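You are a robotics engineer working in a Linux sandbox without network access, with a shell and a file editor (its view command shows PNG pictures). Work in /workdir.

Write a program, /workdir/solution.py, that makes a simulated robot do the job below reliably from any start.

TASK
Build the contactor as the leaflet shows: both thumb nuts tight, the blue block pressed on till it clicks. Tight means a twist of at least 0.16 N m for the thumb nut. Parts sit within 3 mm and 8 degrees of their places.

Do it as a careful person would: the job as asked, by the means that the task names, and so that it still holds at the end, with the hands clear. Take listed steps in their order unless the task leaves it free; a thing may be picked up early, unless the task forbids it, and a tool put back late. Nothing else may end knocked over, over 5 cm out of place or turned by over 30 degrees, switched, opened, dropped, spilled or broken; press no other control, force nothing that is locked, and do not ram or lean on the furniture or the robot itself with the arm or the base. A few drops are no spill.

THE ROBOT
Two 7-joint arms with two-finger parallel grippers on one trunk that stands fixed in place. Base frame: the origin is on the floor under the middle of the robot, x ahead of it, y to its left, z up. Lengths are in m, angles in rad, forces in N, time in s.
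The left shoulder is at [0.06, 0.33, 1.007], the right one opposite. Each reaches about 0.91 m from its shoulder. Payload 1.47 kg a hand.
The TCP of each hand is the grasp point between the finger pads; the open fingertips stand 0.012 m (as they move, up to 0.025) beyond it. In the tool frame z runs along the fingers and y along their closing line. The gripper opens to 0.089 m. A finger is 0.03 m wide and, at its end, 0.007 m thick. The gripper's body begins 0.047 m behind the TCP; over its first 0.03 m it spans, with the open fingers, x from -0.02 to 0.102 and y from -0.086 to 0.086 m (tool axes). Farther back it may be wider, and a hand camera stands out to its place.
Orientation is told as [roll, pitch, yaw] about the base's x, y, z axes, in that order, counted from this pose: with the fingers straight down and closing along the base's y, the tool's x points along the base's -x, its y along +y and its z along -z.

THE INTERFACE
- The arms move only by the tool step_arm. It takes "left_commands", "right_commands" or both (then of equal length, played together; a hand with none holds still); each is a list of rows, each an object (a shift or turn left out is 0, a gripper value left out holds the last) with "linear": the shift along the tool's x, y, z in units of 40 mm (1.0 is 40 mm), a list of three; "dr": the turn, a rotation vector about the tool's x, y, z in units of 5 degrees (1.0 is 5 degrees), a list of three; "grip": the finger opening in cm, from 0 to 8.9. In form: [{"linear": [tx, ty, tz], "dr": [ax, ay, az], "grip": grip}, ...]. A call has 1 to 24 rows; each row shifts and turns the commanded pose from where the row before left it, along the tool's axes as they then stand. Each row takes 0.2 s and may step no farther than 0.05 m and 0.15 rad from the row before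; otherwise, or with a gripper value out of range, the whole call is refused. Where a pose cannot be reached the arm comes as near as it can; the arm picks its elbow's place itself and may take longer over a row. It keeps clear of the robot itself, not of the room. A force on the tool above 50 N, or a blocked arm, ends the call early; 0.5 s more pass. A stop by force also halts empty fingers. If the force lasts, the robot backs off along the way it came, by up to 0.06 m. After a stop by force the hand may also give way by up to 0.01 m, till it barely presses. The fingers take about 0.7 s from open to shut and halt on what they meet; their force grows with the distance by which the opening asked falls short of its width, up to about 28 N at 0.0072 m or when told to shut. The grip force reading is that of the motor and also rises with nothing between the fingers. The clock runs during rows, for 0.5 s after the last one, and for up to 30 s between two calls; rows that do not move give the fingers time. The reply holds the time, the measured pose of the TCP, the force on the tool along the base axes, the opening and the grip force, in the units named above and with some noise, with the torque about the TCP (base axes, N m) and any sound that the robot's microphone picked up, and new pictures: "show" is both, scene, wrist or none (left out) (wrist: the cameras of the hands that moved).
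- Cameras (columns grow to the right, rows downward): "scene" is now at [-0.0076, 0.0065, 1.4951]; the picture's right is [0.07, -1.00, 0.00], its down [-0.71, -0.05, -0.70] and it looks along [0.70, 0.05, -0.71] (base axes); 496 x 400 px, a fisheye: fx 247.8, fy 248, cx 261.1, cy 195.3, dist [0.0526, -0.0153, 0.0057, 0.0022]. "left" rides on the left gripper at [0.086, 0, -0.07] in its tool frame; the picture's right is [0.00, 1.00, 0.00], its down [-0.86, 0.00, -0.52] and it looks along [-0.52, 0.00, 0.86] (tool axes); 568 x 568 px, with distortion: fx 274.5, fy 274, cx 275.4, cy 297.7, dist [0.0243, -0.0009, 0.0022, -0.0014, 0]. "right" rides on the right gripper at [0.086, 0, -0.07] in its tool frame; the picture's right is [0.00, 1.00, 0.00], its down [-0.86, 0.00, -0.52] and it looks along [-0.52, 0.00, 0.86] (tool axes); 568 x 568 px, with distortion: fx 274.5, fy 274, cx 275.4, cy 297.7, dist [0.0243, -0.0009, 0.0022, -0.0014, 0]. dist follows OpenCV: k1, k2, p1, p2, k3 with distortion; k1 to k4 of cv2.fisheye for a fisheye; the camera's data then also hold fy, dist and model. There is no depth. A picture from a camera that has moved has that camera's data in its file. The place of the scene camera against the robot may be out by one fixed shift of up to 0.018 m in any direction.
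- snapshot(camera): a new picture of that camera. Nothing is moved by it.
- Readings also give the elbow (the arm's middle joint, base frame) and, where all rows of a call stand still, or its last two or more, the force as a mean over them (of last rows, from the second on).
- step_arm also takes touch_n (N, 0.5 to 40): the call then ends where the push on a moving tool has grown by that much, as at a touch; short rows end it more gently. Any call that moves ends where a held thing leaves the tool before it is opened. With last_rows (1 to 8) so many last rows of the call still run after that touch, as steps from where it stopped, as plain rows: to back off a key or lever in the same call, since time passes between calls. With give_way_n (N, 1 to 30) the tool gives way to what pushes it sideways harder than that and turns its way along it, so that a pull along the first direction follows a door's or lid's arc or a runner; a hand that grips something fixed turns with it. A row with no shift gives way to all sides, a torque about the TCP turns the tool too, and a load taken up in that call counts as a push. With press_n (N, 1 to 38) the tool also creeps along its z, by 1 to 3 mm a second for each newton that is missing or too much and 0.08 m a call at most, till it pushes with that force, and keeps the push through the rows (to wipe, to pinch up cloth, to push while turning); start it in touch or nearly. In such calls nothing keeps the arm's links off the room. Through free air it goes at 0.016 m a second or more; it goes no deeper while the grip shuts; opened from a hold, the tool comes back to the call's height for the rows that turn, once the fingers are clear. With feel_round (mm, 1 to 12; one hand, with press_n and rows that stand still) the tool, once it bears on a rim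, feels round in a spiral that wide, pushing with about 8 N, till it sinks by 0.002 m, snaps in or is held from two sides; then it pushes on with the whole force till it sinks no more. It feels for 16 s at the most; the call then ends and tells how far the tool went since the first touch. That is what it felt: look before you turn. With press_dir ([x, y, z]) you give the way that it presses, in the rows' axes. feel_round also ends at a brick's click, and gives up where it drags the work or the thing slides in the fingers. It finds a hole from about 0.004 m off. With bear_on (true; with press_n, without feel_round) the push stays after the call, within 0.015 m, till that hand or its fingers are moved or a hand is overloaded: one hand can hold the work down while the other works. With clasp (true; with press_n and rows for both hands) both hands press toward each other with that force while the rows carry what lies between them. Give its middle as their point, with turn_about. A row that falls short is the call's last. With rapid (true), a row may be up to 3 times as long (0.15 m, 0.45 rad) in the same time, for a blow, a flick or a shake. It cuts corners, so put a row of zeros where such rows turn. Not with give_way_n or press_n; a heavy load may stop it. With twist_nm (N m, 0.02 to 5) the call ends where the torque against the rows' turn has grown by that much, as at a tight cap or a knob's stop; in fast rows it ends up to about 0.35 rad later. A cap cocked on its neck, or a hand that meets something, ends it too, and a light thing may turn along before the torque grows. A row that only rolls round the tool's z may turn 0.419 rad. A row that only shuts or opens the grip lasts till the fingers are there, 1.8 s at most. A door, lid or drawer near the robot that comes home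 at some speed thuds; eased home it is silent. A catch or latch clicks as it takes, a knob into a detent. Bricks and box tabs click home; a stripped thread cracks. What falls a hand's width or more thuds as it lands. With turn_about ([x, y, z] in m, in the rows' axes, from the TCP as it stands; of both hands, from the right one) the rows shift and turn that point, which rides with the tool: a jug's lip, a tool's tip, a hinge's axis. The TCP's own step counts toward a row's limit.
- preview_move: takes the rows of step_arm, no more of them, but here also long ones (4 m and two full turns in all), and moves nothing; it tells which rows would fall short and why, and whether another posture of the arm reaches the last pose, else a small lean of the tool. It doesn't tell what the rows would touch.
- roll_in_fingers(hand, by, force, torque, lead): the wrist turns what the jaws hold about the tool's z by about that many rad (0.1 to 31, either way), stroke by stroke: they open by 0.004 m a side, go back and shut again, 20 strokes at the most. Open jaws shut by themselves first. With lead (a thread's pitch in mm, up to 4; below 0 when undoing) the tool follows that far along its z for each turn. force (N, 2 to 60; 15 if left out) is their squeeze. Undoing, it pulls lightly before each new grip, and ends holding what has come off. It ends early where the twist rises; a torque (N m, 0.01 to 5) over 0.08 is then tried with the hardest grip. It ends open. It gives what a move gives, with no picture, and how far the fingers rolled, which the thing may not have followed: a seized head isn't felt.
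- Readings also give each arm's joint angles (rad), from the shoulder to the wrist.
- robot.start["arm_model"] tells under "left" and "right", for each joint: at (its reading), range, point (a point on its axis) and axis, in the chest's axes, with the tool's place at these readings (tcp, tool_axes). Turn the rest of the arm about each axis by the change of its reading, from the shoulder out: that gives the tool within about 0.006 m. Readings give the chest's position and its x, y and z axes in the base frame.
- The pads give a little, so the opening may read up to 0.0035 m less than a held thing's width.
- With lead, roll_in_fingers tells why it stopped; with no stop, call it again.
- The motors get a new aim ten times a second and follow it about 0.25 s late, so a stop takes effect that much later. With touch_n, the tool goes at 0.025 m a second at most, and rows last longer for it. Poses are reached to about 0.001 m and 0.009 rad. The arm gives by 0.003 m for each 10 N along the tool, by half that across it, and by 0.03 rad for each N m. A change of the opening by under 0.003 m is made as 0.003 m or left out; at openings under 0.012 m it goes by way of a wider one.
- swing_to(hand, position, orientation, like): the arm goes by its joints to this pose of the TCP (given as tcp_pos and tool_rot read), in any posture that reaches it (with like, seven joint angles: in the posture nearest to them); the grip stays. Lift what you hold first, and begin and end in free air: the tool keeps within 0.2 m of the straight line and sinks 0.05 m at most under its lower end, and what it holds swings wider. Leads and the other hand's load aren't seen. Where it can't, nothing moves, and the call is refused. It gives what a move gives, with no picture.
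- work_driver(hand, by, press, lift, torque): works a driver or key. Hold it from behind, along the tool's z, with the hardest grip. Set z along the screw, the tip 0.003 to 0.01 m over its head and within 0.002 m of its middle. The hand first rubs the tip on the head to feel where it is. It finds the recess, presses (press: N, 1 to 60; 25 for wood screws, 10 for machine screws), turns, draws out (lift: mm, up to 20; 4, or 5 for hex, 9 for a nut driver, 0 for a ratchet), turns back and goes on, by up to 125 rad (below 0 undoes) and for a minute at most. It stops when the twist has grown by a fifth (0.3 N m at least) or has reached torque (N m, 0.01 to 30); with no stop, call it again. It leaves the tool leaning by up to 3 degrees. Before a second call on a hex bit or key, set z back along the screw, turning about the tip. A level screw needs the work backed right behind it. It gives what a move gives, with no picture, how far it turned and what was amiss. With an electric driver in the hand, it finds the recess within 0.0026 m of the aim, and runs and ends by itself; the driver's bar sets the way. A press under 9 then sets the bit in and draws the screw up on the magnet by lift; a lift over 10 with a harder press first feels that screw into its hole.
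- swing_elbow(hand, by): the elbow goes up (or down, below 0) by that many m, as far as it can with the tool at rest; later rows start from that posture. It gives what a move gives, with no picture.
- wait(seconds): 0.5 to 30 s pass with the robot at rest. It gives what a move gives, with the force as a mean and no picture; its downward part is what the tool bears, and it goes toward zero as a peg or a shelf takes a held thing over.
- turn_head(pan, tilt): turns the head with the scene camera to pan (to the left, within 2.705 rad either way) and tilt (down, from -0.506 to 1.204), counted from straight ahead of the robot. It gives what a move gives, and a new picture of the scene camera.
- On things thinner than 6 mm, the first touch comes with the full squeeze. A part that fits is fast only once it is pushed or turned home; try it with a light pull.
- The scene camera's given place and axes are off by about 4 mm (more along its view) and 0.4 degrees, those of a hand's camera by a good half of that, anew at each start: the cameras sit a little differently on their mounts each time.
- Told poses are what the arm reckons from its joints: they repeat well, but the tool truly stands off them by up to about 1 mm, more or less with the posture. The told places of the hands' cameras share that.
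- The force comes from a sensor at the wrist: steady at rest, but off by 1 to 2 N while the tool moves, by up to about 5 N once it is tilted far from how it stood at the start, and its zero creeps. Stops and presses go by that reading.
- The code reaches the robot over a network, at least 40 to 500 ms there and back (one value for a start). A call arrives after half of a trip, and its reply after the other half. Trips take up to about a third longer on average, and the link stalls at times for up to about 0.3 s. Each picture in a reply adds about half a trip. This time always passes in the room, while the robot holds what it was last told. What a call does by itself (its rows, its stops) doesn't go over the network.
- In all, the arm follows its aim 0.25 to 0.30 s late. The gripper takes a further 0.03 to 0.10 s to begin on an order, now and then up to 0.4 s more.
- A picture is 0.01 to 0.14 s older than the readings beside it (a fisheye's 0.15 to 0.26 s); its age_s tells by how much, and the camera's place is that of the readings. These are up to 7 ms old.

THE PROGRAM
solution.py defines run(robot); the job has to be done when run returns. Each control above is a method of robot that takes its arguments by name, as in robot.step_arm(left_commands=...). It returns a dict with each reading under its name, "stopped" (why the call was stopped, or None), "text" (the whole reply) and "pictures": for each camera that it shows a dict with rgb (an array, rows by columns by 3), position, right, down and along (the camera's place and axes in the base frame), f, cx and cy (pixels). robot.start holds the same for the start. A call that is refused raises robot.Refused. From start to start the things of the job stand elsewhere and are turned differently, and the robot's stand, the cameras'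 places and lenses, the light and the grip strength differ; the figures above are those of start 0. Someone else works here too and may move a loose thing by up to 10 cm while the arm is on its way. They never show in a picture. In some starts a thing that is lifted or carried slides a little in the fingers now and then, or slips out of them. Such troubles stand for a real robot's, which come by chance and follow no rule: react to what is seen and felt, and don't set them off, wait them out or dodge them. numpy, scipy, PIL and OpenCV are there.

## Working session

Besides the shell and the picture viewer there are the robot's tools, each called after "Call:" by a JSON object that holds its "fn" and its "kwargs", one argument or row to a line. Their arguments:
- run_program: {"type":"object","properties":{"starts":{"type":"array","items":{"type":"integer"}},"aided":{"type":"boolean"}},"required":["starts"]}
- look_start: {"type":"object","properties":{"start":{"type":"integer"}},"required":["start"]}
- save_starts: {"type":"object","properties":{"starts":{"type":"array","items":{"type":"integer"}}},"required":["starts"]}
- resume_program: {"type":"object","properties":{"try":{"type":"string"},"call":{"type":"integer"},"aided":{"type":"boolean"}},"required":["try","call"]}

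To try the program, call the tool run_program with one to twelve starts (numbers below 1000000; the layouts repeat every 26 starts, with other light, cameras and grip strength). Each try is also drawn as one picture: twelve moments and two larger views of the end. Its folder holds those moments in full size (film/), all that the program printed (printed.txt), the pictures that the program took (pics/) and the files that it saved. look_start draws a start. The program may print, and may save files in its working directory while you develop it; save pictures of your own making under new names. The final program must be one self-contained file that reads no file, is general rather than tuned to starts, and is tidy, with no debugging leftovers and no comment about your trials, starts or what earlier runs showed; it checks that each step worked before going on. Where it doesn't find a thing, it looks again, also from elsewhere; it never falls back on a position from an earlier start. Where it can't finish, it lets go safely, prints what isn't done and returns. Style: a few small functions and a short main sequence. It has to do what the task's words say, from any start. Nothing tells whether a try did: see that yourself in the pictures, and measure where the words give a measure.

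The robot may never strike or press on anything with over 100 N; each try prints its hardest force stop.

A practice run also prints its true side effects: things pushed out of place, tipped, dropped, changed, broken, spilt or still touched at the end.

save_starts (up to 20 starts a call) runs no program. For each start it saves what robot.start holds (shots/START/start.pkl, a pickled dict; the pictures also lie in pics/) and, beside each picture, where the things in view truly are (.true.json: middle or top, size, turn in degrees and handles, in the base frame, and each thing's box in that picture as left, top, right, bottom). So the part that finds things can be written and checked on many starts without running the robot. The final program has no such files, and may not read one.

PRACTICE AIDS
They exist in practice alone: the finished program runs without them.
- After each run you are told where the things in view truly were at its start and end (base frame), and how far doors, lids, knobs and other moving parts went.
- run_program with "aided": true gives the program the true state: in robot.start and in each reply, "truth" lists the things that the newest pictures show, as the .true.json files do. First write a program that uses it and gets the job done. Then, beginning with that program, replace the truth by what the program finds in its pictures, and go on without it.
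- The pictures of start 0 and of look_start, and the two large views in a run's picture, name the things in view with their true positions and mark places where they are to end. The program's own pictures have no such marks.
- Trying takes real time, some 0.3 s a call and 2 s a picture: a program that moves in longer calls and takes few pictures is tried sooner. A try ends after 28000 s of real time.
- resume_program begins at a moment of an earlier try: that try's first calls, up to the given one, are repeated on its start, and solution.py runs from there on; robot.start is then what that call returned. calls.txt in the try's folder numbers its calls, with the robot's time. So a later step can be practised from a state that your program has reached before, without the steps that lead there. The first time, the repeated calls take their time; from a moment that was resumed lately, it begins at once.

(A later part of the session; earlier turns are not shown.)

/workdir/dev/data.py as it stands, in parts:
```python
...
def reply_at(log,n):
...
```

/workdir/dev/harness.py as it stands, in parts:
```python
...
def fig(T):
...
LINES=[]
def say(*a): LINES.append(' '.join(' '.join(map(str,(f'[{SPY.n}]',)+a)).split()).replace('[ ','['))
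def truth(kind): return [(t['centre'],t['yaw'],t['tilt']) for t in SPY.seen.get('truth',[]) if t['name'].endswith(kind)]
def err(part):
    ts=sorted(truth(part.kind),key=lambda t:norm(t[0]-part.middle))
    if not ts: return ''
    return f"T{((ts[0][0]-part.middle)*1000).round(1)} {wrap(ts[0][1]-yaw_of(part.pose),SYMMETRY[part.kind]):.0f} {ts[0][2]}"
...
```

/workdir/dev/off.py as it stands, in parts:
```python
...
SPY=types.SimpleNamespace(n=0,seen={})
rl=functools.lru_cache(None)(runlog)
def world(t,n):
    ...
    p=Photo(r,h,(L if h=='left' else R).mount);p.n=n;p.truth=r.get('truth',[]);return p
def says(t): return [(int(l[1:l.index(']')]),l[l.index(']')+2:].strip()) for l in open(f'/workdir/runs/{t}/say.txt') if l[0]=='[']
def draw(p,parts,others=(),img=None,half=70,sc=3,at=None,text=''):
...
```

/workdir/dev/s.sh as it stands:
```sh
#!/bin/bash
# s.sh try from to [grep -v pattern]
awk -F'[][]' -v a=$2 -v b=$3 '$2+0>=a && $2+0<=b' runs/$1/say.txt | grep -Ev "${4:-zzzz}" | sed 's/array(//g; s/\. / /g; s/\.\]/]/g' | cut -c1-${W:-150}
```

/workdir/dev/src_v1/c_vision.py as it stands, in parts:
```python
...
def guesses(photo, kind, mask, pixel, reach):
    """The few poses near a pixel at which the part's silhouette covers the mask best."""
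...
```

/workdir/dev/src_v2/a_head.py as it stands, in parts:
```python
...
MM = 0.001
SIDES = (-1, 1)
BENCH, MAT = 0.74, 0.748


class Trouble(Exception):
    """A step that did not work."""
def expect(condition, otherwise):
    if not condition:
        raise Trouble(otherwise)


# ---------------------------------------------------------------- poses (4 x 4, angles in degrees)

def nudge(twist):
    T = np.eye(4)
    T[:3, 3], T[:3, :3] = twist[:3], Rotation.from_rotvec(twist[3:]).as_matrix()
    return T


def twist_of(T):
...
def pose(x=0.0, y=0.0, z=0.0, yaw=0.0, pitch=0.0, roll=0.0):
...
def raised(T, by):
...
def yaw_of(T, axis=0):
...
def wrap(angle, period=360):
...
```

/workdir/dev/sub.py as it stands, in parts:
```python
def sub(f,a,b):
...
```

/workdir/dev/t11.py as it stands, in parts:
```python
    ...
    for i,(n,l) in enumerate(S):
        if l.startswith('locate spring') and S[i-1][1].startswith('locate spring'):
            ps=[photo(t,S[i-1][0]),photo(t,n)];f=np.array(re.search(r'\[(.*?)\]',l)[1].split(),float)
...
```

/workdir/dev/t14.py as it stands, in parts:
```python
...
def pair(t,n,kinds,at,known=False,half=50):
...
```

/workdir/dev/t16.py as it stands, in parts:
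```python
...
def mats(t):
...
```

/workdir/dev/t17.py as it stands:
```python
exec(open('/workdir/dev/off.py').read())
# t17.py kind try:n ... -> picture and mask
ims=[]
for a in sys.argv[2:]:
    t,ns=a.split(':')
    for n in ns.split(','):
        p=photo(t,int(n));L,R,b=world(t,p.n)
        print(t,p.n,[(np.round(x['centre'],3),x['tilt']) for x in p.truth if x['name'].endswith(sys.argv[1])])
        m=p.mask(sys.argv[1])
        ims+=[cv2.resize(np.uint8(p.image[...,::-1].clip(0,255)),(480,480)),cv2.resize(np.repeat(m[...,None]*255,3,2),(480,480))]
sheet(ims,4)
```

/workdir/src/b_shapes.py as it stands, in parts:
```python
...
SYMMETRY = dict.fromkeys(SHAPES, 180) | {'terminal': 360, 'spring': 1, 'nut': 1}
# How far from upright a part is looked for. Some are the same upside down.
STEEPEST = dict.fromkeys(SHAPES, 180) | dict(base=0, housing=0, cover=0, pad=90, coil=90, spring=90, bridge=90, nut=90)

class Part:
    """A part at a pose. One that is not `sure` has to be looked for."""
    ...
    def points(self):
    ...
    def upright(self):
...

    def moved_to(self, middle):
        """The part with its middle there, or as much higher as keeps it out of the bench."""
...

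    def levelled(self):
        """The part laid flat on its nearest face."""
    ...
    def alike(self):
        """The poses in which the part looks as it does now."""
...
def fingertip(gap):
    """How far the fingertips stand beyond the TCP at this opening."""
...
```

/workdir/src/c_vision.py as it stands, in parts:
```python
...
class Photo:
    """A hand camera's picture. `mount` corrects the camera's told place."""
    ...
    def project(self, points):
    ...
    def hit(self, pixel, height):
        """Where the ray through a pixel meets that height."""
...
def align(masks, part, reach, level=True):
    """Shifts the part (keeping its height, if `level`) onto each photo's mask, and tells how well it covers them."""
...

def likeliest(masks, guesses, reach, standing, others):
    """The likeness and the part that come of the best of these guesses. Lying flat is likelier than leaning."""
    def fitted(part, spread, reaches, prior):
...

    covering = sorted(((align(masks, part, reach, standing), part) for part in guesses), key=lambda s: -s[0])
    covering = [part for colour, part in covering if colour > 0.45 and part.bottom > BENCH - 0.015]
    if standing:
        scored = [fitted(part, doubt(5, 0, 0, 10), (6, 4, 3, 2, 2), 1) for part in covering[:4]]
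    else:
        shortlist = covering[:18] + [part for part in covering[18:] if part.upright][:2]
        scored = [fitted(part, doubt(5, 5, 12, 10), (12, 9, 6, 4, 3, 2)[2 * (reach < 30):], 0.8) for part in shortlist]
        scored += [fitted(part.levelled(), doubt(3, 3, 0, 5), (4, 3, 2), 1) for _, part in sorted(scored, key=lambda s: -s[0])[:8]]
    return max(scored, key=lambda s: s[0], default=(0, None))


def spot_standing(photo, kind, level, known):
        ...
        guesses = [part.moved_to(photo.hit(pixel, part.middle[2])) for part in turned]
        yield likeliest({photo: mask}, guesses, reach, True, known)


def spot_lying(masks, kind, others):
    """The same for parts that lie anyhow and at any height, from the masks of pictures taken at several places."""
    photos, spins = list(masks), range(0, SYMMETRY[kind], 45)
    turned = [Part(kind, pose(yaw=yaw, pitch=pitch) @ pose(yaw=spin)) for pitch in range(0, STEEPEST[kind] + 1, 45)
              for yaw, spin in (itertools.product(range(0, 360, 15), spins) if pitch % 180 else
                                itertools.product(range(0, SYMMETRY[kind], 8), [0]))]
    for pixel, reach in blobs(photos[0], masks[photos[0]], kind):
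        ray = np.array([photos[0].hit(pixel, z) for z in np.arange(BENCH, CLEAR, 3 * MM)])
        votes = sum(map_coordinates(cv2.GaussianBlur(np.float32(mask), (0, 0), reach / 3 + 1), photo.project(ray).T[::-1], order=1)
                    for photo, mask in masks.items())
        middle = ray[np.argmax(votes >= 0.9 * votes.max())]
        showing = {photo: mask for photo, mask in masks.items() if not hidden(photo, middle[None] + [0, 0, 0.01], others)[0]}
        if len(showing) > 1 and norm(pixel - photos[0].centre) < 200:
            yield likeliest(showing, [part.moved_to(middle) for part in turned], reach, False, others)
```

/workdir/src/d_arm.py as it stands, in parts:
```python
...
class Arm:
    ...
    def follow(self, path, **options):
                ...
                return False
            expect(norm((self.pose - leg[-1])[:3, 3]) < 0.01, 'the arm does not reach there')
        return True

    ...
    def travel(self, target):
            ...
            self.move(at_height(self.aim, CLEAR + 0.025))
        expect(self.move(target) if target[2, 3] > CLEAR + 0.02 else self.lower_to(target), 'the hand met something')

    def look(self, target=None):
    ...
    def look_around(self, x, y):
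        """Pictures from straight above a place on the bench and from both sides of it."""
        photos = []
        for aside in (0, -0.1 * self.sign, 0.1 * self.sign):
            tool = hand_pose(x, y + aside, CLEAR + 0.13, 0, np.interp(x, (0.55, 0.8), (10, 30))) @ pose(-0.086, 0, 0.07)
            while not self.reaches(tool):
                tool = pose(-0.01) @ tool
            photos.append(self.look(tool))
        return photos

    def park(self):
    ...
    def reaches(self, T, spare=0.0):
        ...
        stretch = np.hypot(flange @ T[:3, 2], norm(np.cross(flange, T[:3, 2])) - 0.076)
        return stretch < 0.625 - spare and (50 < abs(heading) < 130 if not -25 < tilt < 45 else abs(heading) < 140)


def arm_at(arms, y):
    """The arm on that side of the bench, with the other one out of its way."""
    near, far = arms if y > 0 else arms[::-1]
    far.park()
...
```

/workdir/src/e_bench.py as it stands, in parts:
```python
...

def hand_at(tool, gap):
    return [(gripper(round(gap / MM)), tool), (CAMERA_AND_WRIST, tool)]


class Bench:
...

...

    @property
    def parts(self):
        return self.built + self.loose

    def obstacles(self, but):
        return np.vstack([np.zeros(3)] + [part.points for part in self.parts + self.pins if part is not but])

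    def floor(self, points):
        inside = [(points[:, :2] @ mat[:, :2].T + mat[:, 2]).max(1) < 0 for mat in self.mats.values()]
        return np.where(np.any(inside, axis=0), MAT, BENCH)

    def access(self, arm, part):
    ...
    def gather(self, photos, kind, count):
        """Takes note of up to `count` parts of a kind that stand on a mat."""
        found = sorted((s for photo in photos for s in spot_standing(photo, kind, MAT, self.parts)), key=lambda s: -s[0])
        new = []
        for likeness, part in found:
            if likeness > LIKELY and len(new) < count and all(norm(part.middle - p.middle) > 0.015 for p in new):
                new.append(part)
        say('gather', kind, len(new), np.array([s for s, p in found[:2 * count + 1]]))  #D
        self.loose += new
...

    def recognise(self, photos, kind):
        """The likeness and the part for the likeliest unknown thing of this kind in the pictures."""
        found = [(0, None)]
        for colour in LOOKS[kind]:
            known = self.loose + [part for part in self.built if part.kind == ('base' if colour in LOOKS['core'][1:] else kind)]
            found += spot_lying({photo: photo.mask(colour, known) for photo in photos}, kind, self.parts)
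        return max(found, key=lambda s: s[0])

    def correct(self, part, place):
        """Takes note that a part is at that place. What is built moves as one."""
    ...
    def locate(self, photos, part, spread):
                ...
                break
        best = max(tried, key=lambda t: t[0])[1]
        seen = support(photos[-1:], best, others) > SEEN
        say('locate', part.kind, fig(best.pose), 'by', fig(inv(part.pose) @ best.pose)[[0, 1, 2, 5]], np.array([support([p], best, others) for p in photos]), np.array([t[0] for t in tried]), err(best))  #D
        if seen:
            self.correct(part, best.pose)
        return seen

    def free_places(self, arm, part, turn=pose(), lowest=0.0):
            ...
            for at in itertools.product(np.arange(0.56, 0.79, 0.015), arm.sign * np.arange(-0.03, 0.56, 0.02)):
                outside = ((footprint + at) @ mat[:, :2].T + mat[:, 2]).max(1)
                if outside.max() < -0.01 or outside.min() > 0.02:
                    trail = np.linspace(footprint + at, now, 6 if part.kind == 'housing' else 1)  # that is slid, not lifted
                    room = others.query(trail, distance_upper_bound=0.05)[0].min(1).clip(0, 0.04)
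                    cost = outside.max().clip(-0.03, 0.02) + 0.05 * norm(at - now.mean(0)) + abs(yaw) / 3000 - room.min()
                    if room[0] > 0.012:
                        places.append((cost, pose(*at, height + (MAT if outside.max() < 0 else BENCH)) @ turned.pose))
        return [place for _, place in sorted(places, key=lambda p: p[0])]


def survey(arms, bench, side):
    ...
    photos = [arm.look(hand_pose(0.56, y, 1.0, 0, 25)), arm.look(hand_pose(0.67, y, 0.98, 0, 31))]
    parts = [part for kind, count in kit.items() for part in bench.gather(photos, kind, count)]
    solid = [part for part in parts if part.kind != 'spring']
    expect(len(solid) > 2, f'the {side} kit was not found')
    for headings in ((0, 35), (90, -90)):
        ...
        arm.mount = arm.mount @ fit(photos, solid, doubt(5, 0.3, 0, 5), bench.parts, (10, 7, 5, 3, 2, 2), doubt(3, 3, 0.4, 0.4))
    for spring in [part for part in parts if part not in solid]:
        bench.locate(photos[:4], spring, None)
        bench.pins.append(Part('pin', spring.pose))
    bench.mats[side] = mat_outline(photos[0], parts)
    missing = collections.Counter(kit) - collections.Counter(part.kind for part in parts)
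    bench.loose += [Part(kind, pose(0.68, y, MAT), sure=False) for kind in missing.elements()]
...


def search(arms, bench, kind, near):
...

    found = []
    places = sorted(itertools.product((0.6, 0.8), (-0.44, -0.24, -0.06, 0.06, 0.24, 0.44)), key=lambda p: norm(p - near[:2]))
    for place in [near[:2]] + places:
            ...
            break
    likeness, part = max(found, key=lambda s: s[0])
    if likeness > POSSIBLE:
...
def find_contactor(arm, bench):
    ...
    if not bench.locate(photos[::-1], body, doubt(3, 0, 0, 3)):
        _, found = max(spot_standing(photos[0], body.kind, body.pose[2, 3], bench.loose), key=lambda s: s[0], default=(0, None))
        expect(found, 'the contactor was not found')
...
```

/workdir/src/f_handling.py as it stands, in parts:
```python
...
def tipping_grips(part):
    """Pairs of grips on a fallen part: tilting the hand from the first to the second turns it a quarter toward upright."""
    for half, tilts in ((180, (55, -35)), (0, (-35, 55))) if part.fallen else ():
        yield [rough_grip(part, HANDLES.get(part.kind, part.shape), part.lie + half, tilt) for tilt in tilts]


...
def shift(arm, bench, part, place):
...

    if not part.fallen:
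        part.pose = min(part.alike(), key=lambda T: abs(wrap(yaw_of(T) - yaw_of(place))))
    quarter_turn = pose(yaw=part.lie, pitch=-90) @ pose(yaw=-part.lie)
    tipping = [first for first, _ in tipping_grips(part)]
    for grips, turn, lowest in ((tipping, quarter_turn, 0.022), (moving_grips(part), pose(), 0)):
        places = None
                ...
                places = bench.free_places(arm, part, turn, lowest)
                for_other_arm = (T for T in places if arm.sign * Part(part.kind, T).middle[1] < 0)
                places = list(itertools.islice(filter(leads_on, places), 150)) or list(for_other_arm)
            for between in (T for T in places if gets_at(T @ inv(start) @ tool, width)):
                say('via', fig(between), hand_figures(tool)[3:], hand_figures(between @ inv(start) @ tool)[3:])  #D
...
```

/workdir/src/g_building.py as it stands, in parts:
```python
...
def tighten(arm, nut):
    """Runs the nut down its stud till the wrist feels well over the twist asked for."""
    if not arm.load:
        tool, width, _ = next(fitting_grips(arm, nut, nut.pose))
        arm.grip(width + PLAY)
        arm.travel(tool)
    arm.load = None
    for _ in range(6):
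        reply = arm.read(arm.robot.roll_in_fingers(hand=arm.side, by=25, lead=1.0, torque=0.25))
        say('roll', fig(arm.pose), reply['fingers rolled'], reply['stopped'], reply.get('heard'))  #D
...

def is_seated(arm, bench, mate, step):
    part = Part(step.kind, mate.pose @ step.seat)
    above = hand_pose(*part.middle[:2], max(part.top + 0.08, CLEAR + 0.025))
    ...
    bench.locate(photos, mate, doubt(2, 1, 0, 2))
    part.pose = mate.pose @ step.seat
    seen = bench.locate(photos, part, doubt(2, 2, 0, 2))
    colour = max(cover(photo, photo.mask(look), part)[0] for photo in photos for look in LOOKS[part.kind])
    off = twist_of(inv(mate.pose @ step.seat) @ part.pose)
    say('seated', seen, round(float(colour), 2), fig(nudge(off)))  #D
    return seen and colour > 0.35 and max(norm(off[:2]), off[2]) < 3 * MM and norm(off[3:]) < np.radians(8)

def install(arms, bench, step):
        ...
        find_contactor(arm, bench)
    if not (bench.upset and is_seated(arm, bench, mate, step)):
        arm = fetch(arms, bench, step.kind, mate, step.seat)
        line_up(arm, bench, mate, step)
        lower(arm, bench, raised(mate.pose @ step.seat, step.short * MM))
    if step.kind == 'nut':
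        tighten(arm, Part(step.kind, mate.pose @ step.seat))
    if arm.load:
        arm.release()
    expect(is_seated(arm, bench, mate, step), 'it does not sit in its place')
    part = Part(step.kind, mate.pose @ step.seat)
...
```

View /workdir/pics/a.png

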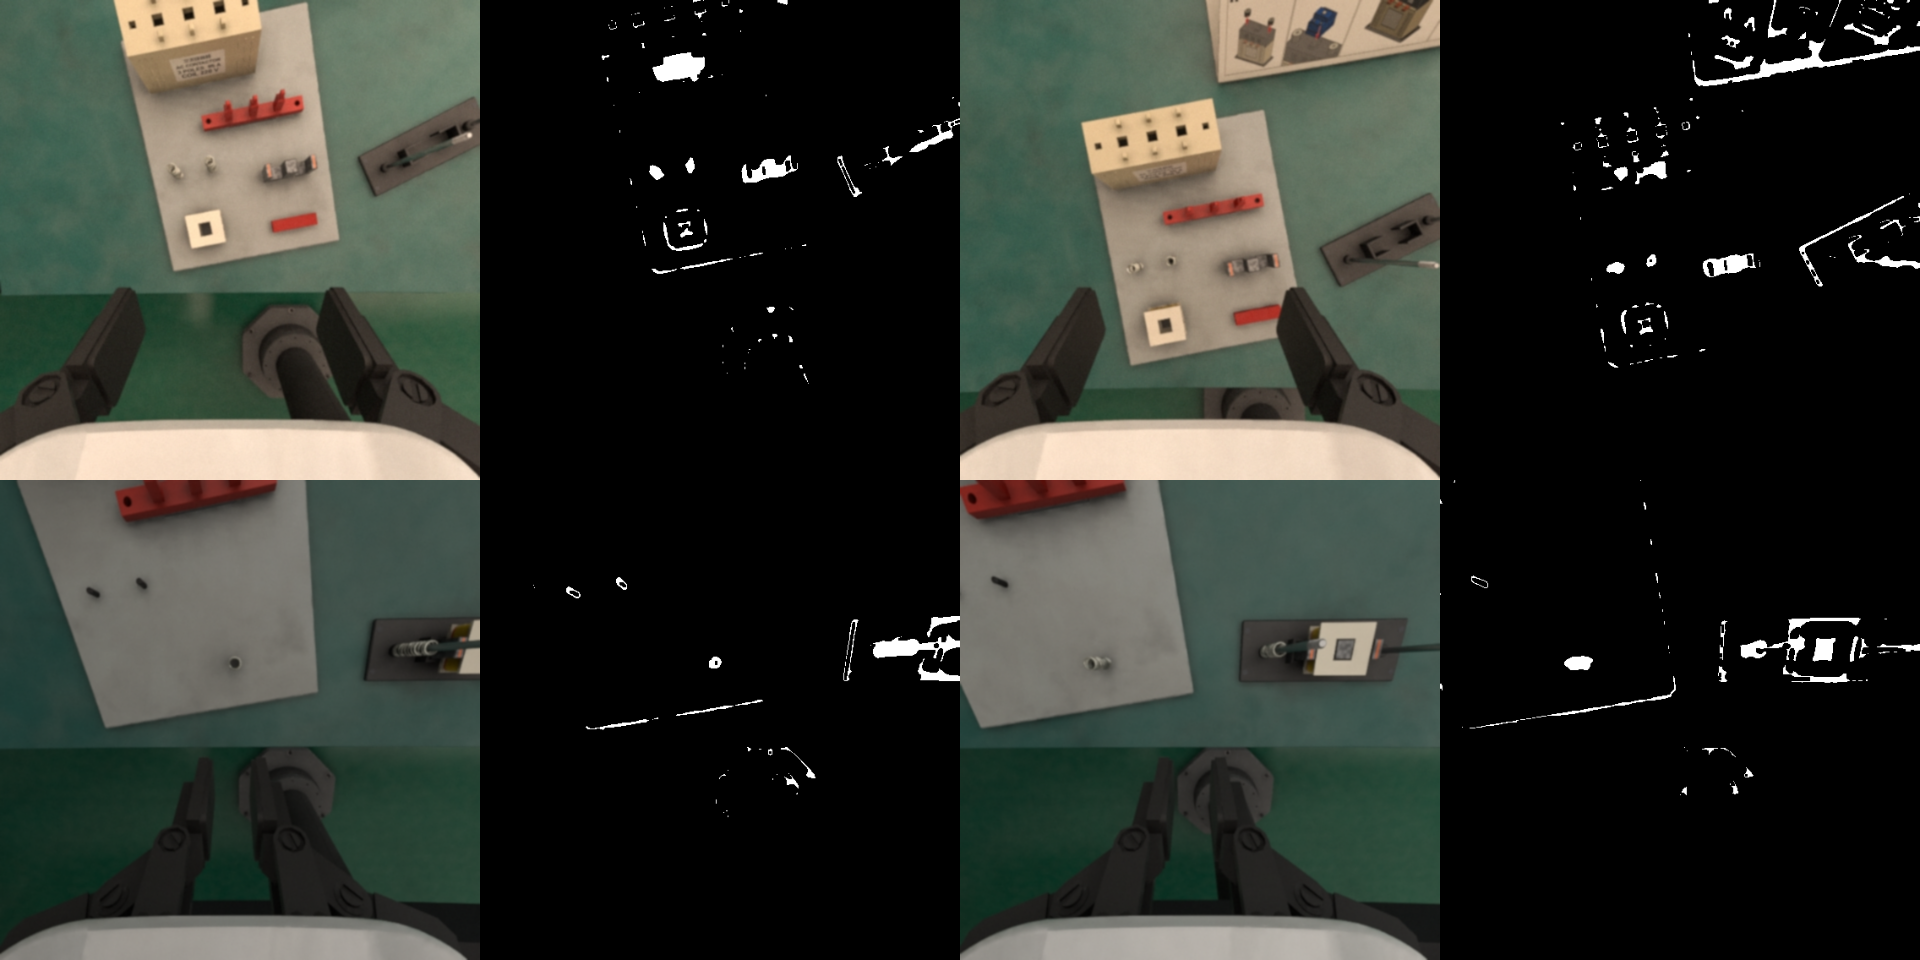

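```bash
cd /workdir && cp -r src dev/src_v3 && cat > /tmp/p.py <<'E'
from dev.sub import sub
# ---- A
sub('d_arm.py','''< 0.01, 'the arm does not reach there')''','''< 0.04, 'the arm does not reach there')''')
sub('d_arm.py','''        expect(self.move(target) if target[2, 3] > CLEAR + 0.02 else self.lower_to(target), 'the hand met something')
''','''        if target[2, 3] > CLEAR + 0.02:
            self.move(self.within_reach(target))
        else:
            expect(self.lower_to(target), 'the hand met something')
''')
sub('d_arm.py','''        photos = []
        for aside in (0, -0.1 * self.sign, 0.1 * self.sign):
            tool = hand_pose(x, y + aside, CLEAR + 0.13, 0, np.interp(x, (0.55, 0.8), (10, 30))) @ pose(-0.086, 0, 0.07)
            while not self.reaches(tool):
                tool = pose(-0.01) @ tool
            photos.append(self.look(tool))
        return photos
''','''        above = hand_pose(x, y, CLEAR + 0.13, 0, np.interp(x, (0.55, 0.8), (10, 30))) @ pose(-0.086, 0, 0.07)
        return [self.look(pose(y=aside * self.sign) @ above) for aside in (0, -0.1, 0.1)]
''')
sub('d_arm.py','''else abs(heading) < 140)
''','''else abs(heading) < 140)

    def within_reach(self, T):
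        """The pose drawn back as far as need be."""
        return next(filter(self.reaches, (pose(-back) @ T for back in np.arange(0, 0.3, 0.005))), T)
''')
# ---- best()
sub('a_head.py','''        raise Trouble(otherwise)
''','''        raise Trouble(otherwise)


def ranked(scored):
    """Pairs of (score, thing), the best first."""
    return sorted(scored, key=lambda pair: -pair[0])


def best(scored):
    return max(scored, key=lambda pair: pair[0], default=(0, None))
''')
sub('c_vision.py','''def likeliest(masks, guesses, reach, standing, others):
    """The likeness and the part that come of the best of these guesses. Lying flat is likelier than leaning."""''','''def try_out(masks, guesses, reach, standing, others):
    """The likeness and the part that come of each of the better guesses. Lying flat is likelier than leaning."""''')
sub('c_vision.py','''sorted(((align(masks, part, reach, standing), part) for part in guesses), key=lambda s: -s[0])''','''ranked((align(masks, part, reach, standing), part) for part in guesses)''')
sub('c_vision.py','''        scored = [fitted(part, doubt(5, 0, 0, 10), (6, 4, 3, 2, 2), 1) for part in covering[:4]]
    else:
        shortlist = covering[:18] + [part for part in covering[18:] if part.upright][:2]
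        scored = [fitted(part, doubt(5, 5, 12, 10), (12, 9, 6, 4, 3, 2)[2 * (reach < 30):], 0.8) for part in shortlist]
        scored += [fitted(part.levelled(), doubt(3, 3, 0, 5), (4, 3, 2), 1) for _, part in sorted(scored, key=lambda s: -s[0])[:8]]
    return max(scored, key=lambda s: s[0], default=(0, None))
''','''        return [fitted(part, doubt(5, 0, 0, 10), (6, 4, 3, 2, 2), 1) for part in covering[:4]]
    shortlist = covering[:18] + [part for part in covering[18:] if part.upright][:2]
    scored = ranked(fitted(part, doubt(5, 5, 12, 10), (12, 9, 6, 4, 3, 2)[2 * (reach < 30):], 0.8) for part in shortlist)
    return scored + [fitted(part.levelled(), doubt(3, 3, 0, 5), (4, 3, 2), 1) for _, part in scored[:8]]
''')
sub('c_vision.py','yield likeliest({photo: mask}, guesses, reach, True, known)','yield best(try_out({photo: mask}, guesses, reach, True, known))')
sub('c_vision.py','''def spot_lying(masks, kind, others):
    """The same for parts that lie anyhow and at any height, from the masks of pictures taken at several places."""
    photos, spins = list(masks), range(0, SYMMETRY[kind], 45)
''','''def spot_lying(masks, kind, others):
    """The same for parts that lie anyhow and at any height, from the masks of pictures taken at several places."""
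    spins, tried = range(0, SYMMETRY[kind], 45), []
''')
sub('c_vision.py','''    for pixel, reach in blobs(photos[0], masks[photos[0]], kind):
        ray = np.array([photos[0].hit(pixel, z) for z in np.arange(BENCH, CLEAR, 3 * MM)])
        votes = sum(map_coordinates(cv2.GaussianBlur(np.float32(mask), (0, 0), reach / 3 + 1), photo.project(ray).T[::-1], order=1)
                    for photo, mask in masks.items())
        middle = ray[np.argmax(votes >= 0.9 * votes.max())]
        showing = {photo: mask for photo, mask in masks.items() if not hidden(photo, middle[None] + [0, 0, 0.01], others)[0]}
        if len(showing) > 1 and norm(pixel - photos[0].centre) < 200:
            yield likeliest(showing, [part.moved_to(middle) for part in turned], reach, False, others)
''','''    for lead in list(masks)[:2 if kind == 'spring' else 1]:  # a spring is easily missed end on
        for pixel, reach in blobs(lead, masks[lead], kind):
            ray = np.array([lead.hit(pixel, z) for z in np.arange(BENCH, CLEAR, 3 * MM)])
            blurred = {photo: cv2.GaussianBlur(np.float32(mask), (0, 0), reach / 3 + 1) for photo, mask in masks.items()}
            votes = sum(map_coordinates(mask, photo.project(ray).T[::-1], order=1) for photo, mask in blurred.items())
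            middle = ray[np.argmax(votes >= 0.9 * votes.max())]
            showing = {photo: masks[photo] for photo in masks if not hidden(photo, middle[None] + [0, 0, 0.01], others)[0]}
            if len(showing) > 1 and norm(pixel - lead.centre) < 200:
                yield from try_out(showing, [part.moved_to(middle) for part in turned], reach, False, others)
''')
sub('c_vision.py','spins, tried = range(0, SYMMETRY[kind], 45), []','spins = range(0, SYMMETRY[kind], 45)')
sub('e_bench.py','''        found = sorted((s for photo in photos for s in spot_standing(photo, kind, MAT, self.parts)), key=lambda s: -s[0])
        new = []
        for likeness, part in found:
            if likeness > LIKELY and len(new) < count and all(norm(part.middle - p.middle) > 0.015 for p in new):
                new.append(part)
''','''        found = ranked(pair for photo in photos for pair in spot_standing(photo, kind, MAT, self.parts))
        mat, new = mat_outline(photos[0], self.parts), []
        for part in (part for likeness, part in found if likeness > LIKELY and outside(mat, part.middle) < 0):
            if len(new) < count and all(norm(part.middle - other.middle) > 0.015 for other in new):
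                new.append(part)
''')
sub('e_bench.py','''        found = [(0, None)]
''','''        found = []
''')
sub('e_bench.py','''kind, self.parts)
        return max(found, key=lambda s: s[0])
''','''kind, self.parts)
        return best((likeness * (0.7 if part.bottom < self.floor(part.points).min() - 5 * MM else 1), part)
                    for likeness, part in found if part.middle[0] < LEAFLET)
''')
sub('a_head.py','''BENCH, MAT = 0.74, 0.748
''','''BENCH, MAT = 0.74, 0.748  # heights
LEAFLET = 0.92  # how far ahead it stands, out of reach
''')
sub('e_bench.py','''        inside = [(points[:, :2] @ mat[:, :2].T + mat[:, 2]).max(1) < 0 for mat in self.mats.values()]
        return np.where(np.any(inside, axis=0), MAT, BENCH)
''','''        return np.where(np.any([outside(mat, points) < 0 for mat in self.mats.values()], axis=0), MAT, BENCH)
''')
sub('e_bench.py','''def hand_at(''','''def outside(mat, points):
    return (points[..., :2] @ mat[:, :2].T + mat[:, 2]).max(-1)


def hand_at(''')
sub('e_bench.py','''                outside = ((footprint + at) @ mat[:, :2].T + mat[:, 2]).max(1)
                if outside.max() < -0.01 or outside.min() > 0.02:''','''                off_mat = outside(mat, footprint + at)
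                if off_mat.max() < -0.01 or off_mat.min() > 0.02:''')
sub('e_bench.py','cost = outside.max()','cost = off_mat.max()')
sub('e_bench.py','places.append((cost, pose(*at, height + (MAT if outside.max()','places.append((-cost, pose(*at, height + (MAT if off_mat.max()')
sub('e_bench.py','in sorted(places, key=lambda p: p[0])]','in ranked(places)]')
sub('e_bench.py','''        best = max(tried, key=lambda t: t[0])[1]
        seen = support(photos[-1:], best, others) > SEEN
        say('locate', part.kind, fig(best.pose), 'by', fig(inv(part.pose) @ best.pose)[[0, 1, 2, 5]], np.array([support([p], best, others) for p in photos]), np.array([t[0] for t in tried]), err(best))  #D
        if seen:
            self.correct(part, best.pose)
''','''        _, found = best(tried)
        seen = support(photos[-1:], found, others) > SEEN
        say('locate', part.kind, fig(found.pose), 'by', fig(inv(part.pose) @ found.pose)[[0, 1, 2, 5]], np.array([support([p], found, others) for p in photos]), np.array([t[0] for t in tried]), err(found))  #D
        if seen:
            self.correct(part, found.pose)
''')
sub('e_bench.py','''    parts = [part for kind, count in kit.items() for part in bench.gather(photos, kind, count)]
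    solid = [part for part in parts if part.kind != 'spring']
''','''    solid = [part for kind in kit if kind != 'spring' for part in bench.gather(photos, kind, kit[kind])]
''')
sub('e_bench.py','''    for spring in [part for part in parts if part not in solid]:
''','''    springs = bench.gather(photos[:4], 'spring', kit['spring']) if 'spring' in kit else []
    for spring in springs:
''')
sub('e_bench.py','''    bench.mats[side] = mat_outline(photos[0], parts)
''','''    parts = solid + springs
    bench.mats[side] = mat_outline(photos[0], parts)
''')
sub('e_bench.py','likeness, part = max(found, key=lambda s: s[0])','likeness, part = best(found)')
sub('e_bench.py','max(spot_standing(photos[0], body.kind, body.pose[2, 3], bench.loose), key=lambda s: s[0], default=(0, None))','best(spot_standing(photos[0], body.kind, body.pose[2, 3], bench.loose))')
# ---- B
sub('b_shapes.py','dict(base=0, housing=0, cover=0,','dict(base=0, housing=90, cover=90,')
sub('b_shapes.py','''    def moved_to(''','''    @property
    def righting(self):
        """The quarter turn that brings a fallen part nearer to upright."""
        return pose(yaw=self.lie, pitch=-90) @ pose(yaw=-self.lie)

    def moved_to(''')
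sub('f_handling.py','''    for half, tilts in ((180, (55, -35)), (0, (-35, 55))) if part.fallen else ():
        yield [rough_grip(part, HANDLES.get(part.kind, part.shape), part.lie + half, tilt) for tilt in tilts]
''','''    handle, righted = HANDLES.get(part.kind, part.shape), Part(part.kind, part.righting @ part.pose)
    for half, tilts in ((180, (55, -35)), (0, (-35, 55))) if part.fallen else ():
        first, second = (rough_grip(part, handle, part.lie + half, tilt) for tilt in tilts)
        if part.kind in ('housing', 'cover'):  # their handles leave room for the fingers' upper corners only
            tool, width, _ = rough_grip(righted, handle, part.lie + half, tilts[1])
            first = inv(part.righting) @ tool, width, part.pose
        yield first, second
''')
sub('f_handling.py','''    if not part.fallen:
        part.pose = min(part.alike(), key=lambda T: abs(wrap(yaw_of(T) - yaw_of(place))))
    quarter_turn = pose(yaw=part.lie, pitch=-90) @ pose(yaw=-part.lie)
''','''    part.pose = min(part.alike(), key=lambda T: (round(T[2, 1]), abs(wrap(yaw_of(T) - yaw_of(place)))))
''')
sub('f_handling.py','(tipping, quarter_turn, 0.022)','(tipping, part.righting, 0.022)')
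# ---- C
sub('f_handling.py','''                for_other_arm = (T for T in places if arm.sign * Part(part.kind, T).middle[1] < 0)
                places = list(itertools.islice(filter(leads_on, places), 150)) or list(for_other_arm)
''','''                leading_on = list(itertools.islice(filter(leads_on, places), 150))
                for_other_arm = [T for T in places if arm.sign * Part(part.kind, T).middle[1] < 0]
                places = leading_on + places if grips is tipping else leading_on or for_other_arm
''')
# ---- E
sub('g_building.py','''    if not arm.load:
        tool, width, _ = next(fitting_grips(arm, nut, nut.pose))
        arm.grip(width + PLAY)
        arm.travel(tool)
    arm.load = None
    for _ in range(6):
        reply''','''    tool = nut.pose @ hand_pose(0, 0, 0.007 + fingertip(0.024), 90)
    arm.grip(0.024 + PLAY)
    for _ in range(6):
        expect(arm.lower_to(tool), 'the fingers did not get round it')
        reply''')
sub('g_building.py','''def is_seated(arm, bench, mate, step):
''','''def is_seated(arm, bench, mate, step, proud=0):
    """Whether two pictures show the part on its seat, or up to `proud` mm above it."""
''')
sub('g_building.py','max(norm(off[:2]), off[2]) < 3 * MM','max(norm(off[:2]), off[2] - proud * MM) < 3 * MM')
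sub('g_building.py','''    part.pose = mate.pose @ step.seat
    seen = bench.locate(photos, part, doubt(2, 2, 0, 2))
''','''    guesses = [Part(step.kind, raised(mate.pose @ step.seat, above * MM)) for above in range(proud + 1)]
    _, part = best((support(photos, guess, bench.parts), guess) for guess in guesses)
    seen = bench.locate(photos, part, doubt(2, 2, 0, 2))
''')
sub('g_building.py','''    if not (bench.upset and is_seated(arm, bench, mate, step)):
        arm = fetch(arms, bench, step.kind, mate, step.seat)
        line_up(arm, bench, mate, step)
        lower(arm, bench, raised(mate.pose @ step.seat, step.short * MM))
    if step.kind == 'nut':
        tighten(arm, Part(step.kind, mate.pose @ step.seat))
    if arm.load:
        arm.release()
''','''    proud = step.short if step.kind == 'nut' else 0
    if not (bench.upset and is_seated(arm, bench, mate, step, proud)):
        arm = fetch(arms, bench, step.kind, mate, step.seat)
        line_up(arm, bench, mate, step)
        lower(arm, bench, raised(mate.pose @ step.seat, step.short * MM))
        arm.release()
    if step.kind == 'nut':
        tighten(arm, Part(step.kind, mate.pose @ step.seat))
''')
E
python - < /tmp/p.py; cat dev/sub.py; cat dev/t15.py dev/t16.py; grep -h roll runs/02[13]_*/say.txt | cut -c1-230 | head -20
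```

```text
def sub(f,a,b):
    s=open('/workdir/src/'+f).read(); assert s.count(a)==1,(f,s.count(a),a); open('/workdir/src/'+f,'w').write(s.replace(a,b))
exec(open('/workdir/dev/ds.py').read())
cv2.setNumThreads(1)
kinds=sys.argv[1].split(',');NEG=len(sys.argv)>2 and sys.argv[2]=='neg'
plain_blobs=blobs
def job(s):
    global blobs
    t,n,kind,nat,tr=s;ps=views(t,n);L,R,b=world(t,n);t0=time.time()
    l=[l for k,l in says(t) if k==n and l.startswith('DATA')][0]
    site=np.array(tr[0][:2] if tr else [float(x) for x in l.split('[')[1].split(']')[0].split()])
    if not NEG: blobs=lambda p,m,k:[x for x in plain_blobs(p,m,k) if norm(p.hit(x[0],MAT)[:2]-site)<(.04 if tr else .4)]
    sc,p=b.recognise(ps,kind)
    tilt=p and round(np.degrees(np.arccos(p.pose[2,2].clip(-1,1))))
    e=round(norm(p.middle-tr[0])*1000) if p and tr else None
    ok=tr and p and e<4 and (abs(tilt-tr[2])<7 or STEEPEST[kind]==90 and abs(180-tilt-tr[2])<7)
    im=draw(ps[0],[p] if p else [],b.parts,half=50,sc=1.5,at=p.middle if p else np.r_[site,MAT],text=f'{t[9:]}:{n} {sc:.2f} {tilt}')
    return kind,f'{sc:.2f}'[1:]+('' if ok or not tr or NEG else f'!{t[9:]}:{n}(e{e} {tilt}/{tr[2]})'),im,(ok and sc>.5) or (NEG and sc<.3),time.time()-t0
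S=list(samples())
if NEG:
    order='block nut terminal bridge carrier spring core coil pad'.split();rng=np.random.default_rng(0)
    S=[(*c[i][:2],k,0,None) for k in kinds for c in [[s for s in S if order.index(s[2])<order.index(k)]] for i in rng.choice(len(c),min(len(c),int(sys.argv[3])),False)]
with multiprocessing.Pool(2) as pool: R=pool.map(job,[s for k in kinds for s in S if s[2]==k],1)
for k in kinds: print(k,'%.0fs'%np.mean([r[4] for r in R if r[0]==k]),' '.join(sorted(r[1] for r in R if r[0]==k)))
ims=[r[2] for r in R if not r[3]]
if ims: sheet(ims[:40],8)
exec(open('/workdir/dev/off.py').read())
# random fallen poses round the assembly -> plan only
def pick(arm,bench,part,grip,slack):
    arm.aim=arm.pose=grip[0];arm.gap=grip[1];part.pose=grip[2];arm.load=part;arm.held=inv(arm.pose)@part.pose;part.sure=False
    out.append('%d/%d/w%d'%(*hand_figures(arm.pose)[3:5].round(),arm.gap*1000+.5))
def put_down(arm,bench,place,lift=0):
    arm.load.pose=place if arm.load.kind=='housing' else Part(arm.load.kind,place).pose;out.append('>%d,%d'%(*arm.load.middle[:2]*1000,))
    p=arm.load;p.pose=raised(p.pose,bench.floor(p.middle[None])[0]-p.bottom);arm.load=None
def spares(arms,bench,kind): return [P]
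def slide_contactor(arm,bench,place): bench.correct(bench.built[0],place);out.append('SLIDE')
Arm.park=lambda s:0
@functools.lru_cache(None)
def mats(t):
    log,st=rl(t);ns=[n for n in log if log[n][2]['pictures']];return {h:mat_outline(photo(t,n),world(t,0)[2].loose) for h,n in zip(KITS,(ns[0],ns[6]))}
def job(a):
    global out,P
    kind,seed=a;rng=np.random.default_rng(seed);t='021_start'+str(rng.choice([31,44,104,111]))
    n=[n for n,l in says(t) if l.startswith('===== '+('nut' if kind=='block' else kind))][-1];L,R,b=world(t,n);out=[];b.mats=mats(t)
    step=next(s for s in STEPS if s.kind==kind);mate=next(p for p in b.built if p.kind==step.mate);P=next(p for p in b.loose if p.kind==kind)
    sg=1 if kind in KITS['left'] else -1
    while 1:
        q=Part(kind,pose(yaw=rng.uniform(0,360))@pose(roll=rng.choice([0,90,180][:STEEPEST[kind]//90+1-(kind in('core','carrier','pad'))])))
        xy=rng.uniform(.55,.8),sg*rng.uniform(-.05,.25);q=q.moved_to((*xy,1));q.pose=raised(q.pose,b.floor(q.points).max()-q.bottom)
        if not any(o.shape.holds(apply(inv(o.pose),q.points),.002).any() or q.shape.holds(apply(inv(q.pose),o.points),.002).any() for o in b.parts if o is not P): break
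    P.pose=q.pose;t0=time.time()
    try: fetch([L,R],b,kind,mate,step.seat);ok=1
    except Trouble as e: ok=0
    return kind,ok,'SLIDE' in out,sum(o[0]=='>' for o in out),time.time()-t0,f'{seed}:{fig(q.pose).round()} '+' '.join(out[:7])
kinds=sys.argv[1].split(',')
with multiprocessing.Pool(2) as pool: R=pool.map(job,[(k,s) for k in kinds for s in range(int(sys.argv[2]))],1)
for k in kinds:
    r=[x for x in R if x[0]==k];print(k,'ok',sum(x[1] for x in r),'slides',sum(x[2] for x in r),'shifts %.1f'%np.mean([x[3] for x in r]),'max %.0fs'%max(x[4] for x in r))
    for x in [x for x in r if not x[1]][:3]: print('   ',' '.join(x[5].split()))
[604] roll [617.2 70.1 885.8 -179.8 1. -130.1] 17.977 None None
[605] roll [616.6 69.9 882.2 -179. 0.8 -130.4] 18.85 None None
[606] roll [616.8 69.9 882.2 179.8 -1.6 33.2] 3.194 the twist at the wrist rose to the torque asked for None
[691] roll [615.2 70.7 886.5 -179.8 -0.1 -130.1] 17.977 None None
[692] roll [614.6 71.2 885. -178.9 -0.1 -130.6] 15.708 None None
[693] roll [614.7 71.2 884.6 179.3 -0.4 30.6] 4.049 the twist at the wrist rose to the torque asked for None
[603] roll [615.6 69.6 886.1 179.9 0.3 -130.1] 17.977 None None
[604] roll [615.5 69.1 883.5 -179.2 0. -130.8] 15.708 None None
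[605] roll [616.3 70. 883.7 179.5 -0.8 31.3] 4.032 the twist at the wrist rose to the torque asked for None
[648] roll [615.8 71.8 885.5 179.9 0.4 -129.8] 17.977 None None
[649] roll [616.4 71.5 883.4 -179.1 0.5 -130. ] 15.708 None None
[650] roll [616.1 71.2 882.6 179.5 -0.4 31. ] 4.032 the twist at the wrist rose to the torque asked for None
[1089] roll [615.4 69.9 886. 179.6 -0.9 -120. ] 17.802 None None
[1090] roll [615.3 70.4 882.9 179. -1. -130.6] 19.024 None None
[1091] roll [615.4 70.7 882.9 -179.3 1.2 50.3] 0.698 the twist at the wrist rose to the torque asked for None
[1160] roll [610.6 -55.3 897.7 -170.8 -6.6 -48.1] 10.804 the grip shut on nothing None
[1161] roll [610.7 -55.3 897.7 -170.8 -6.7 -48.1] 0.0 the jaws are shut, and hold nothing None
[1162] roll [610.7 -55.3 897.7 -170.8 -6.7 -48.1] 0.0 the jaws are shut, and hold nothing None
[1163] roll [610.7 -55.3 897.7 -170.8 -6.7 -48.1] 0.0 the jaws are shut, and hold nothing None
[1164] roll [610.7 -55.3 897.7 -170.8 -6.7 -48.1] 0.0 the jaws are shut, and hold nothing None
```

```bash
cd /workdir && export OMP_NUM_THREADS=1 OPENBLAS_NUM_THREADS=1; cat > /tmp/p.py <<'E'
from dev.sub import sub
sub('g_building.py','''    arm.grip(0.024 + PLAY)
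    for _ in range(6):
        expect(arm.lower_to(tool), 'the fingers did not get round it')
''','''    for _ in range(6):
        arm.grip(0.024 + PLAY)
        expect(arm.lower_to(tool), 'the fingers did not get round it')
        arm.grip(0)
        expect(arm.gap > 0.02, 'the fingers did not close on it')
''')
E
python - < /tmp/p.py
cat > dev/t18.py <<'E'
exec(open('/workdir/dev/off.py').read())
import multiprocessing
cv2.setNumThreads(1)
# replay survey offline
def job(t):
    log,st=rl(t);ns=[n for n in log if log[n][2]['pictures']];L,R,_=world(t,0);b=Bench();LINES.clear()
    def look(arm,target=None):
        r,h=reply_at(log,ns.pop(0));SPY.seen=r;return Photo(r,h,arm.mount)
    Arm.look=look;Arm.park=lambda s:0;L.mount=R.mount=np.eye(4)
    for side in sys.argv[2].split(','): survey([L,R],b,side)
    return t[9:],[l.split('] ',1)[1] for l in LINES if 'gather spring' in l],[l.split()[-5:-2] for l in LINES if 'locate spring' in l],[p.kind for p in b.loose if not p.sure]
with multiprocessing.Pool(2) as pool:
    for r in pool.imap(job,[f.split('/')[-1] for f in sorted(glob.glob('/workdir/runs/'+sys.argv[1]+'_*'))]): print(*r)
E
time python dev/t18.py '02[13]' left,right
```

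```text
101 ['gather spring 2 [0.79 0.79 0.78 0.69 0.66]'] [['-0.3', '0.', ']'], ['0.7', '0.', ']']] []
104 ['gather spring 2 [0.75 0.67 0.66 0.61 0.61]'] [['0.1', '0.', ']'], ['1.2', '0.', ']']] []
107 ['gather spring 2 [0.81 0.79 0.76 0.76 0.73]'] [['-0.2', '0.', ']'], ['0.2', '0.', ']']] []
111 ['gather spring 2 [0.79 0.77 0.73 0.72 0.72]'] [['0.8', '0.', ']'], ['0.6', '0.', ']']] []
27 ['gather spring 2 [0.74 0.72 0.7 0.67 0.64]'] [['-0.3', '0.', ']'], ['-0.3', '0.', ']']] []
3 ['gather spring 2 [0.77 0.74 0.7 0.67 0.65]'] [['0.1', '0.', ']'], ['0.1', '0.', ']']] []
31 ['gather spring 2 [0.76 0.74 0.68 0.67 0.66]'] [['0.2', '0.', ']'], ['-0.2', '0.', ']']] []
44 ['gather spring 2 [0.78 0.76 0.76 0.75 0.74]'] [['2.5', '0.', ']'], ['1.6', '0.', ']']] []
100 ['gather spring 2 [0.8 0.79 0.78 0.75 0.7 ]'] [['0.6', '0.', ']'], ['-0.6', '0.', ']']] []
102 ['gather spring 2 [0.8 0.77 0.69 0.69 0.65]'] [['0.7', '0.', ']'], ['0.4', '0.', ']']] []
104 ['gather spring 2 [0.66 0.66 0.65 0.64 0.62]'] [['0.4', '0.', ']'], ['1.1', '0.', ']']] []
106 ['gather spring 2 [0.71 0.7 0.64 0.57 0.53]'] [['1.6', '0.', ']'], ['2.5', '0.', ']']] []
108 ['gather spring 2 [0.77 0.73 0.73 0.72 0.68]'] [['1.1', '0.', ']'], ['1.', '0.', ']']] []
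31 ['gather spring 2 [0.77 0.74 0.73 0.7 0.67]'] [['0.9', '0.', ']'], ['-0.4', '0.', ']']] []
32 ['gather spring 2 [0.79 0.78 0.76 0.74 0.72]'] [['1.6', '0.', ']'], ['1.4', '0.', ']']] []
44 ['gather spring 2 [0.78 0.78 0.74 0.73 0.72]'] [['2.9', '0.', ']'], ['1.8', '0.', ']']] []
46 ['gather spring 2 [0.75 0.71 0.68 0.66 0.66]'] [['1.9', '0.', ']'], ['1.2', '0.', ']']] []
47 ['gather spring 2 [0.71 0.7 0.67 0.66 0.66]'] [['1.1', '0.', ']'], ['1.4', '0.', ']']] []
real	3m8.146s
user	5m59.075s
sys	0m9.231s
```

```bash
cd /workdir && export OMP_NUM_THREADS=1 OPENBLAS_NUM_THREADS=1; cat dev/t12.py; bash dev/s.sh 023_start47 440 500 'locate (base|housing)|slid' | head -12; time python dev/t12.py 023_start104:468 023_start106:295 023_start106:289 023_start106:378;  time python dev/t16.py cover,housing,terminal 16
```

```text
exec(open('/workdir/dev/off.py').read())
# usage: t12.py try:n,n ...   re-run recognise on the look_around that ended at call n
ims=[]
for a in sys.argv[1:]:
    t,ns=a.split(':')
    for n in map(int,ns.split(',')):
        kind=[l for k,l in says(t) if k==n and l.startswith('search')][0].split()[1]
        ps=[photo(t,n)]
        for i in (0,1): ps.insert(0,photo(t,ps[0].n-1))
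        L,R,b=world(t,n);b.loose=[p for p in b.loose if p.sure];t0=time.time()
        sc,p=b.recognise(ps,kind);print(t,n,kind,round(sc,2),p and fig(p.pose),p and err(p),'%.0fs'%(time.time()-t0))
        if p: ims+=[draw(ps[0],[p],b.parts,half=45,sc=2.6,text=f'{t[9:]}:{n} {sc:.2f}')]
if ims: sheet(ims,min(6,len(ims)))
[449] locate spring [608.3 -56.3 754.5 0 0 -90.3] by [2 -6.5 0 0 ] [0.09 0.38] [0.27 0.24 0.24 0.11 0.25] T[6.7 127.3 -0.5] 0 0
[449] seated False 0.32 [0 0 0 0 0 0]
[455] search spring [0.67 0.28] 0.71 [685.1 303.6 752.5 -15 90 0 ] T[-0.3 -0.3 1.5] 0 90
[455] via [680 248 754.4 -90 90 0 ] [15 10 -0] [90 10 0]
[458] locate spring [686 303.2 752.5 -15 90 0 ] by [0 -0.6 0.8 0 ] [0.81] [0.81 0.81 0.78 0.8 0.77] T[-1.3 0.1 1.5] 0 90
[461] locate spring [685.2 303 752.5 -15 90 0 ] by [0 0 -0.8 0 ] [0.82 0.76] [0.82 0.78 0.78 0.78 0.79] T[-0.5 0.3 1.5] 0 90
[464] gripped 0.0125 0.013 [14.7 9.91 0.11]
[465] carry 14 28 -0.036
[476] search spring [0.68 0.27] 0.74 [680 247.2 752.9 -90 90 0 ] T[-0 0.8 1.1] 0 90
[476] via [680 270 748 0 0 90] [-90 55 0] [-90 -35 -0]
[479] locate spring [680 247.7 752.9 -90 90 0 ] by [0 0 0.5 0 ] [0.83] [0.86 0.83 0.82 0.83 0.83] T[-0 0.3 1.1] 0 90
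[482] locate spring [680.1 247.8 752.9 -90 90 0 ] by [0 -0.1 0.1 0 ] [0.83 0.79] [0.84 0.81 0.81 0.81 0.81] T[-0.1 0.2 1.1] 0 90
023_start104 468 spring 0.6 [604.7 247.5 743.9   0.    0.    0. ] T[-0.7 -0.5  4.1] 0 0 1s
023_start106 295 spring 0 None None 0s
023_start106 289 spring 0 None None 0s
023_start106 378 spring 0 None None 1s
cover ok 15 slides 2 shifts 1.2 max 4s
    10:[737. 11. 769. 90. 0. 75.] SLIDE
housing ok 16 slides 0 shifts 1.3 max 2s
terminal ok 16 slides 0 shifts 1.8 max 11s
real	0m3.270s
user	0m3.105s
sys	0m0.127s

real	1m5.939s
user	2m2.728s
sys	0m0.243s
```

```bash
cd /workdir && export OMP_NUM_THREADS=1 OPENBLAS_NUM_THREADS=1; python dev/t17.py spring 023_start106:291,293
```

```text
023_start106 291 [(array([0.68, 0.35, 0.77]), 0), (array([0.69, 0.3 , 0.77]), 0)]
023_start106 293 [(array([0.68, 0.35, 0.77]), 0), (array([0.69, 0.3 , 0.77]), 0)]
```

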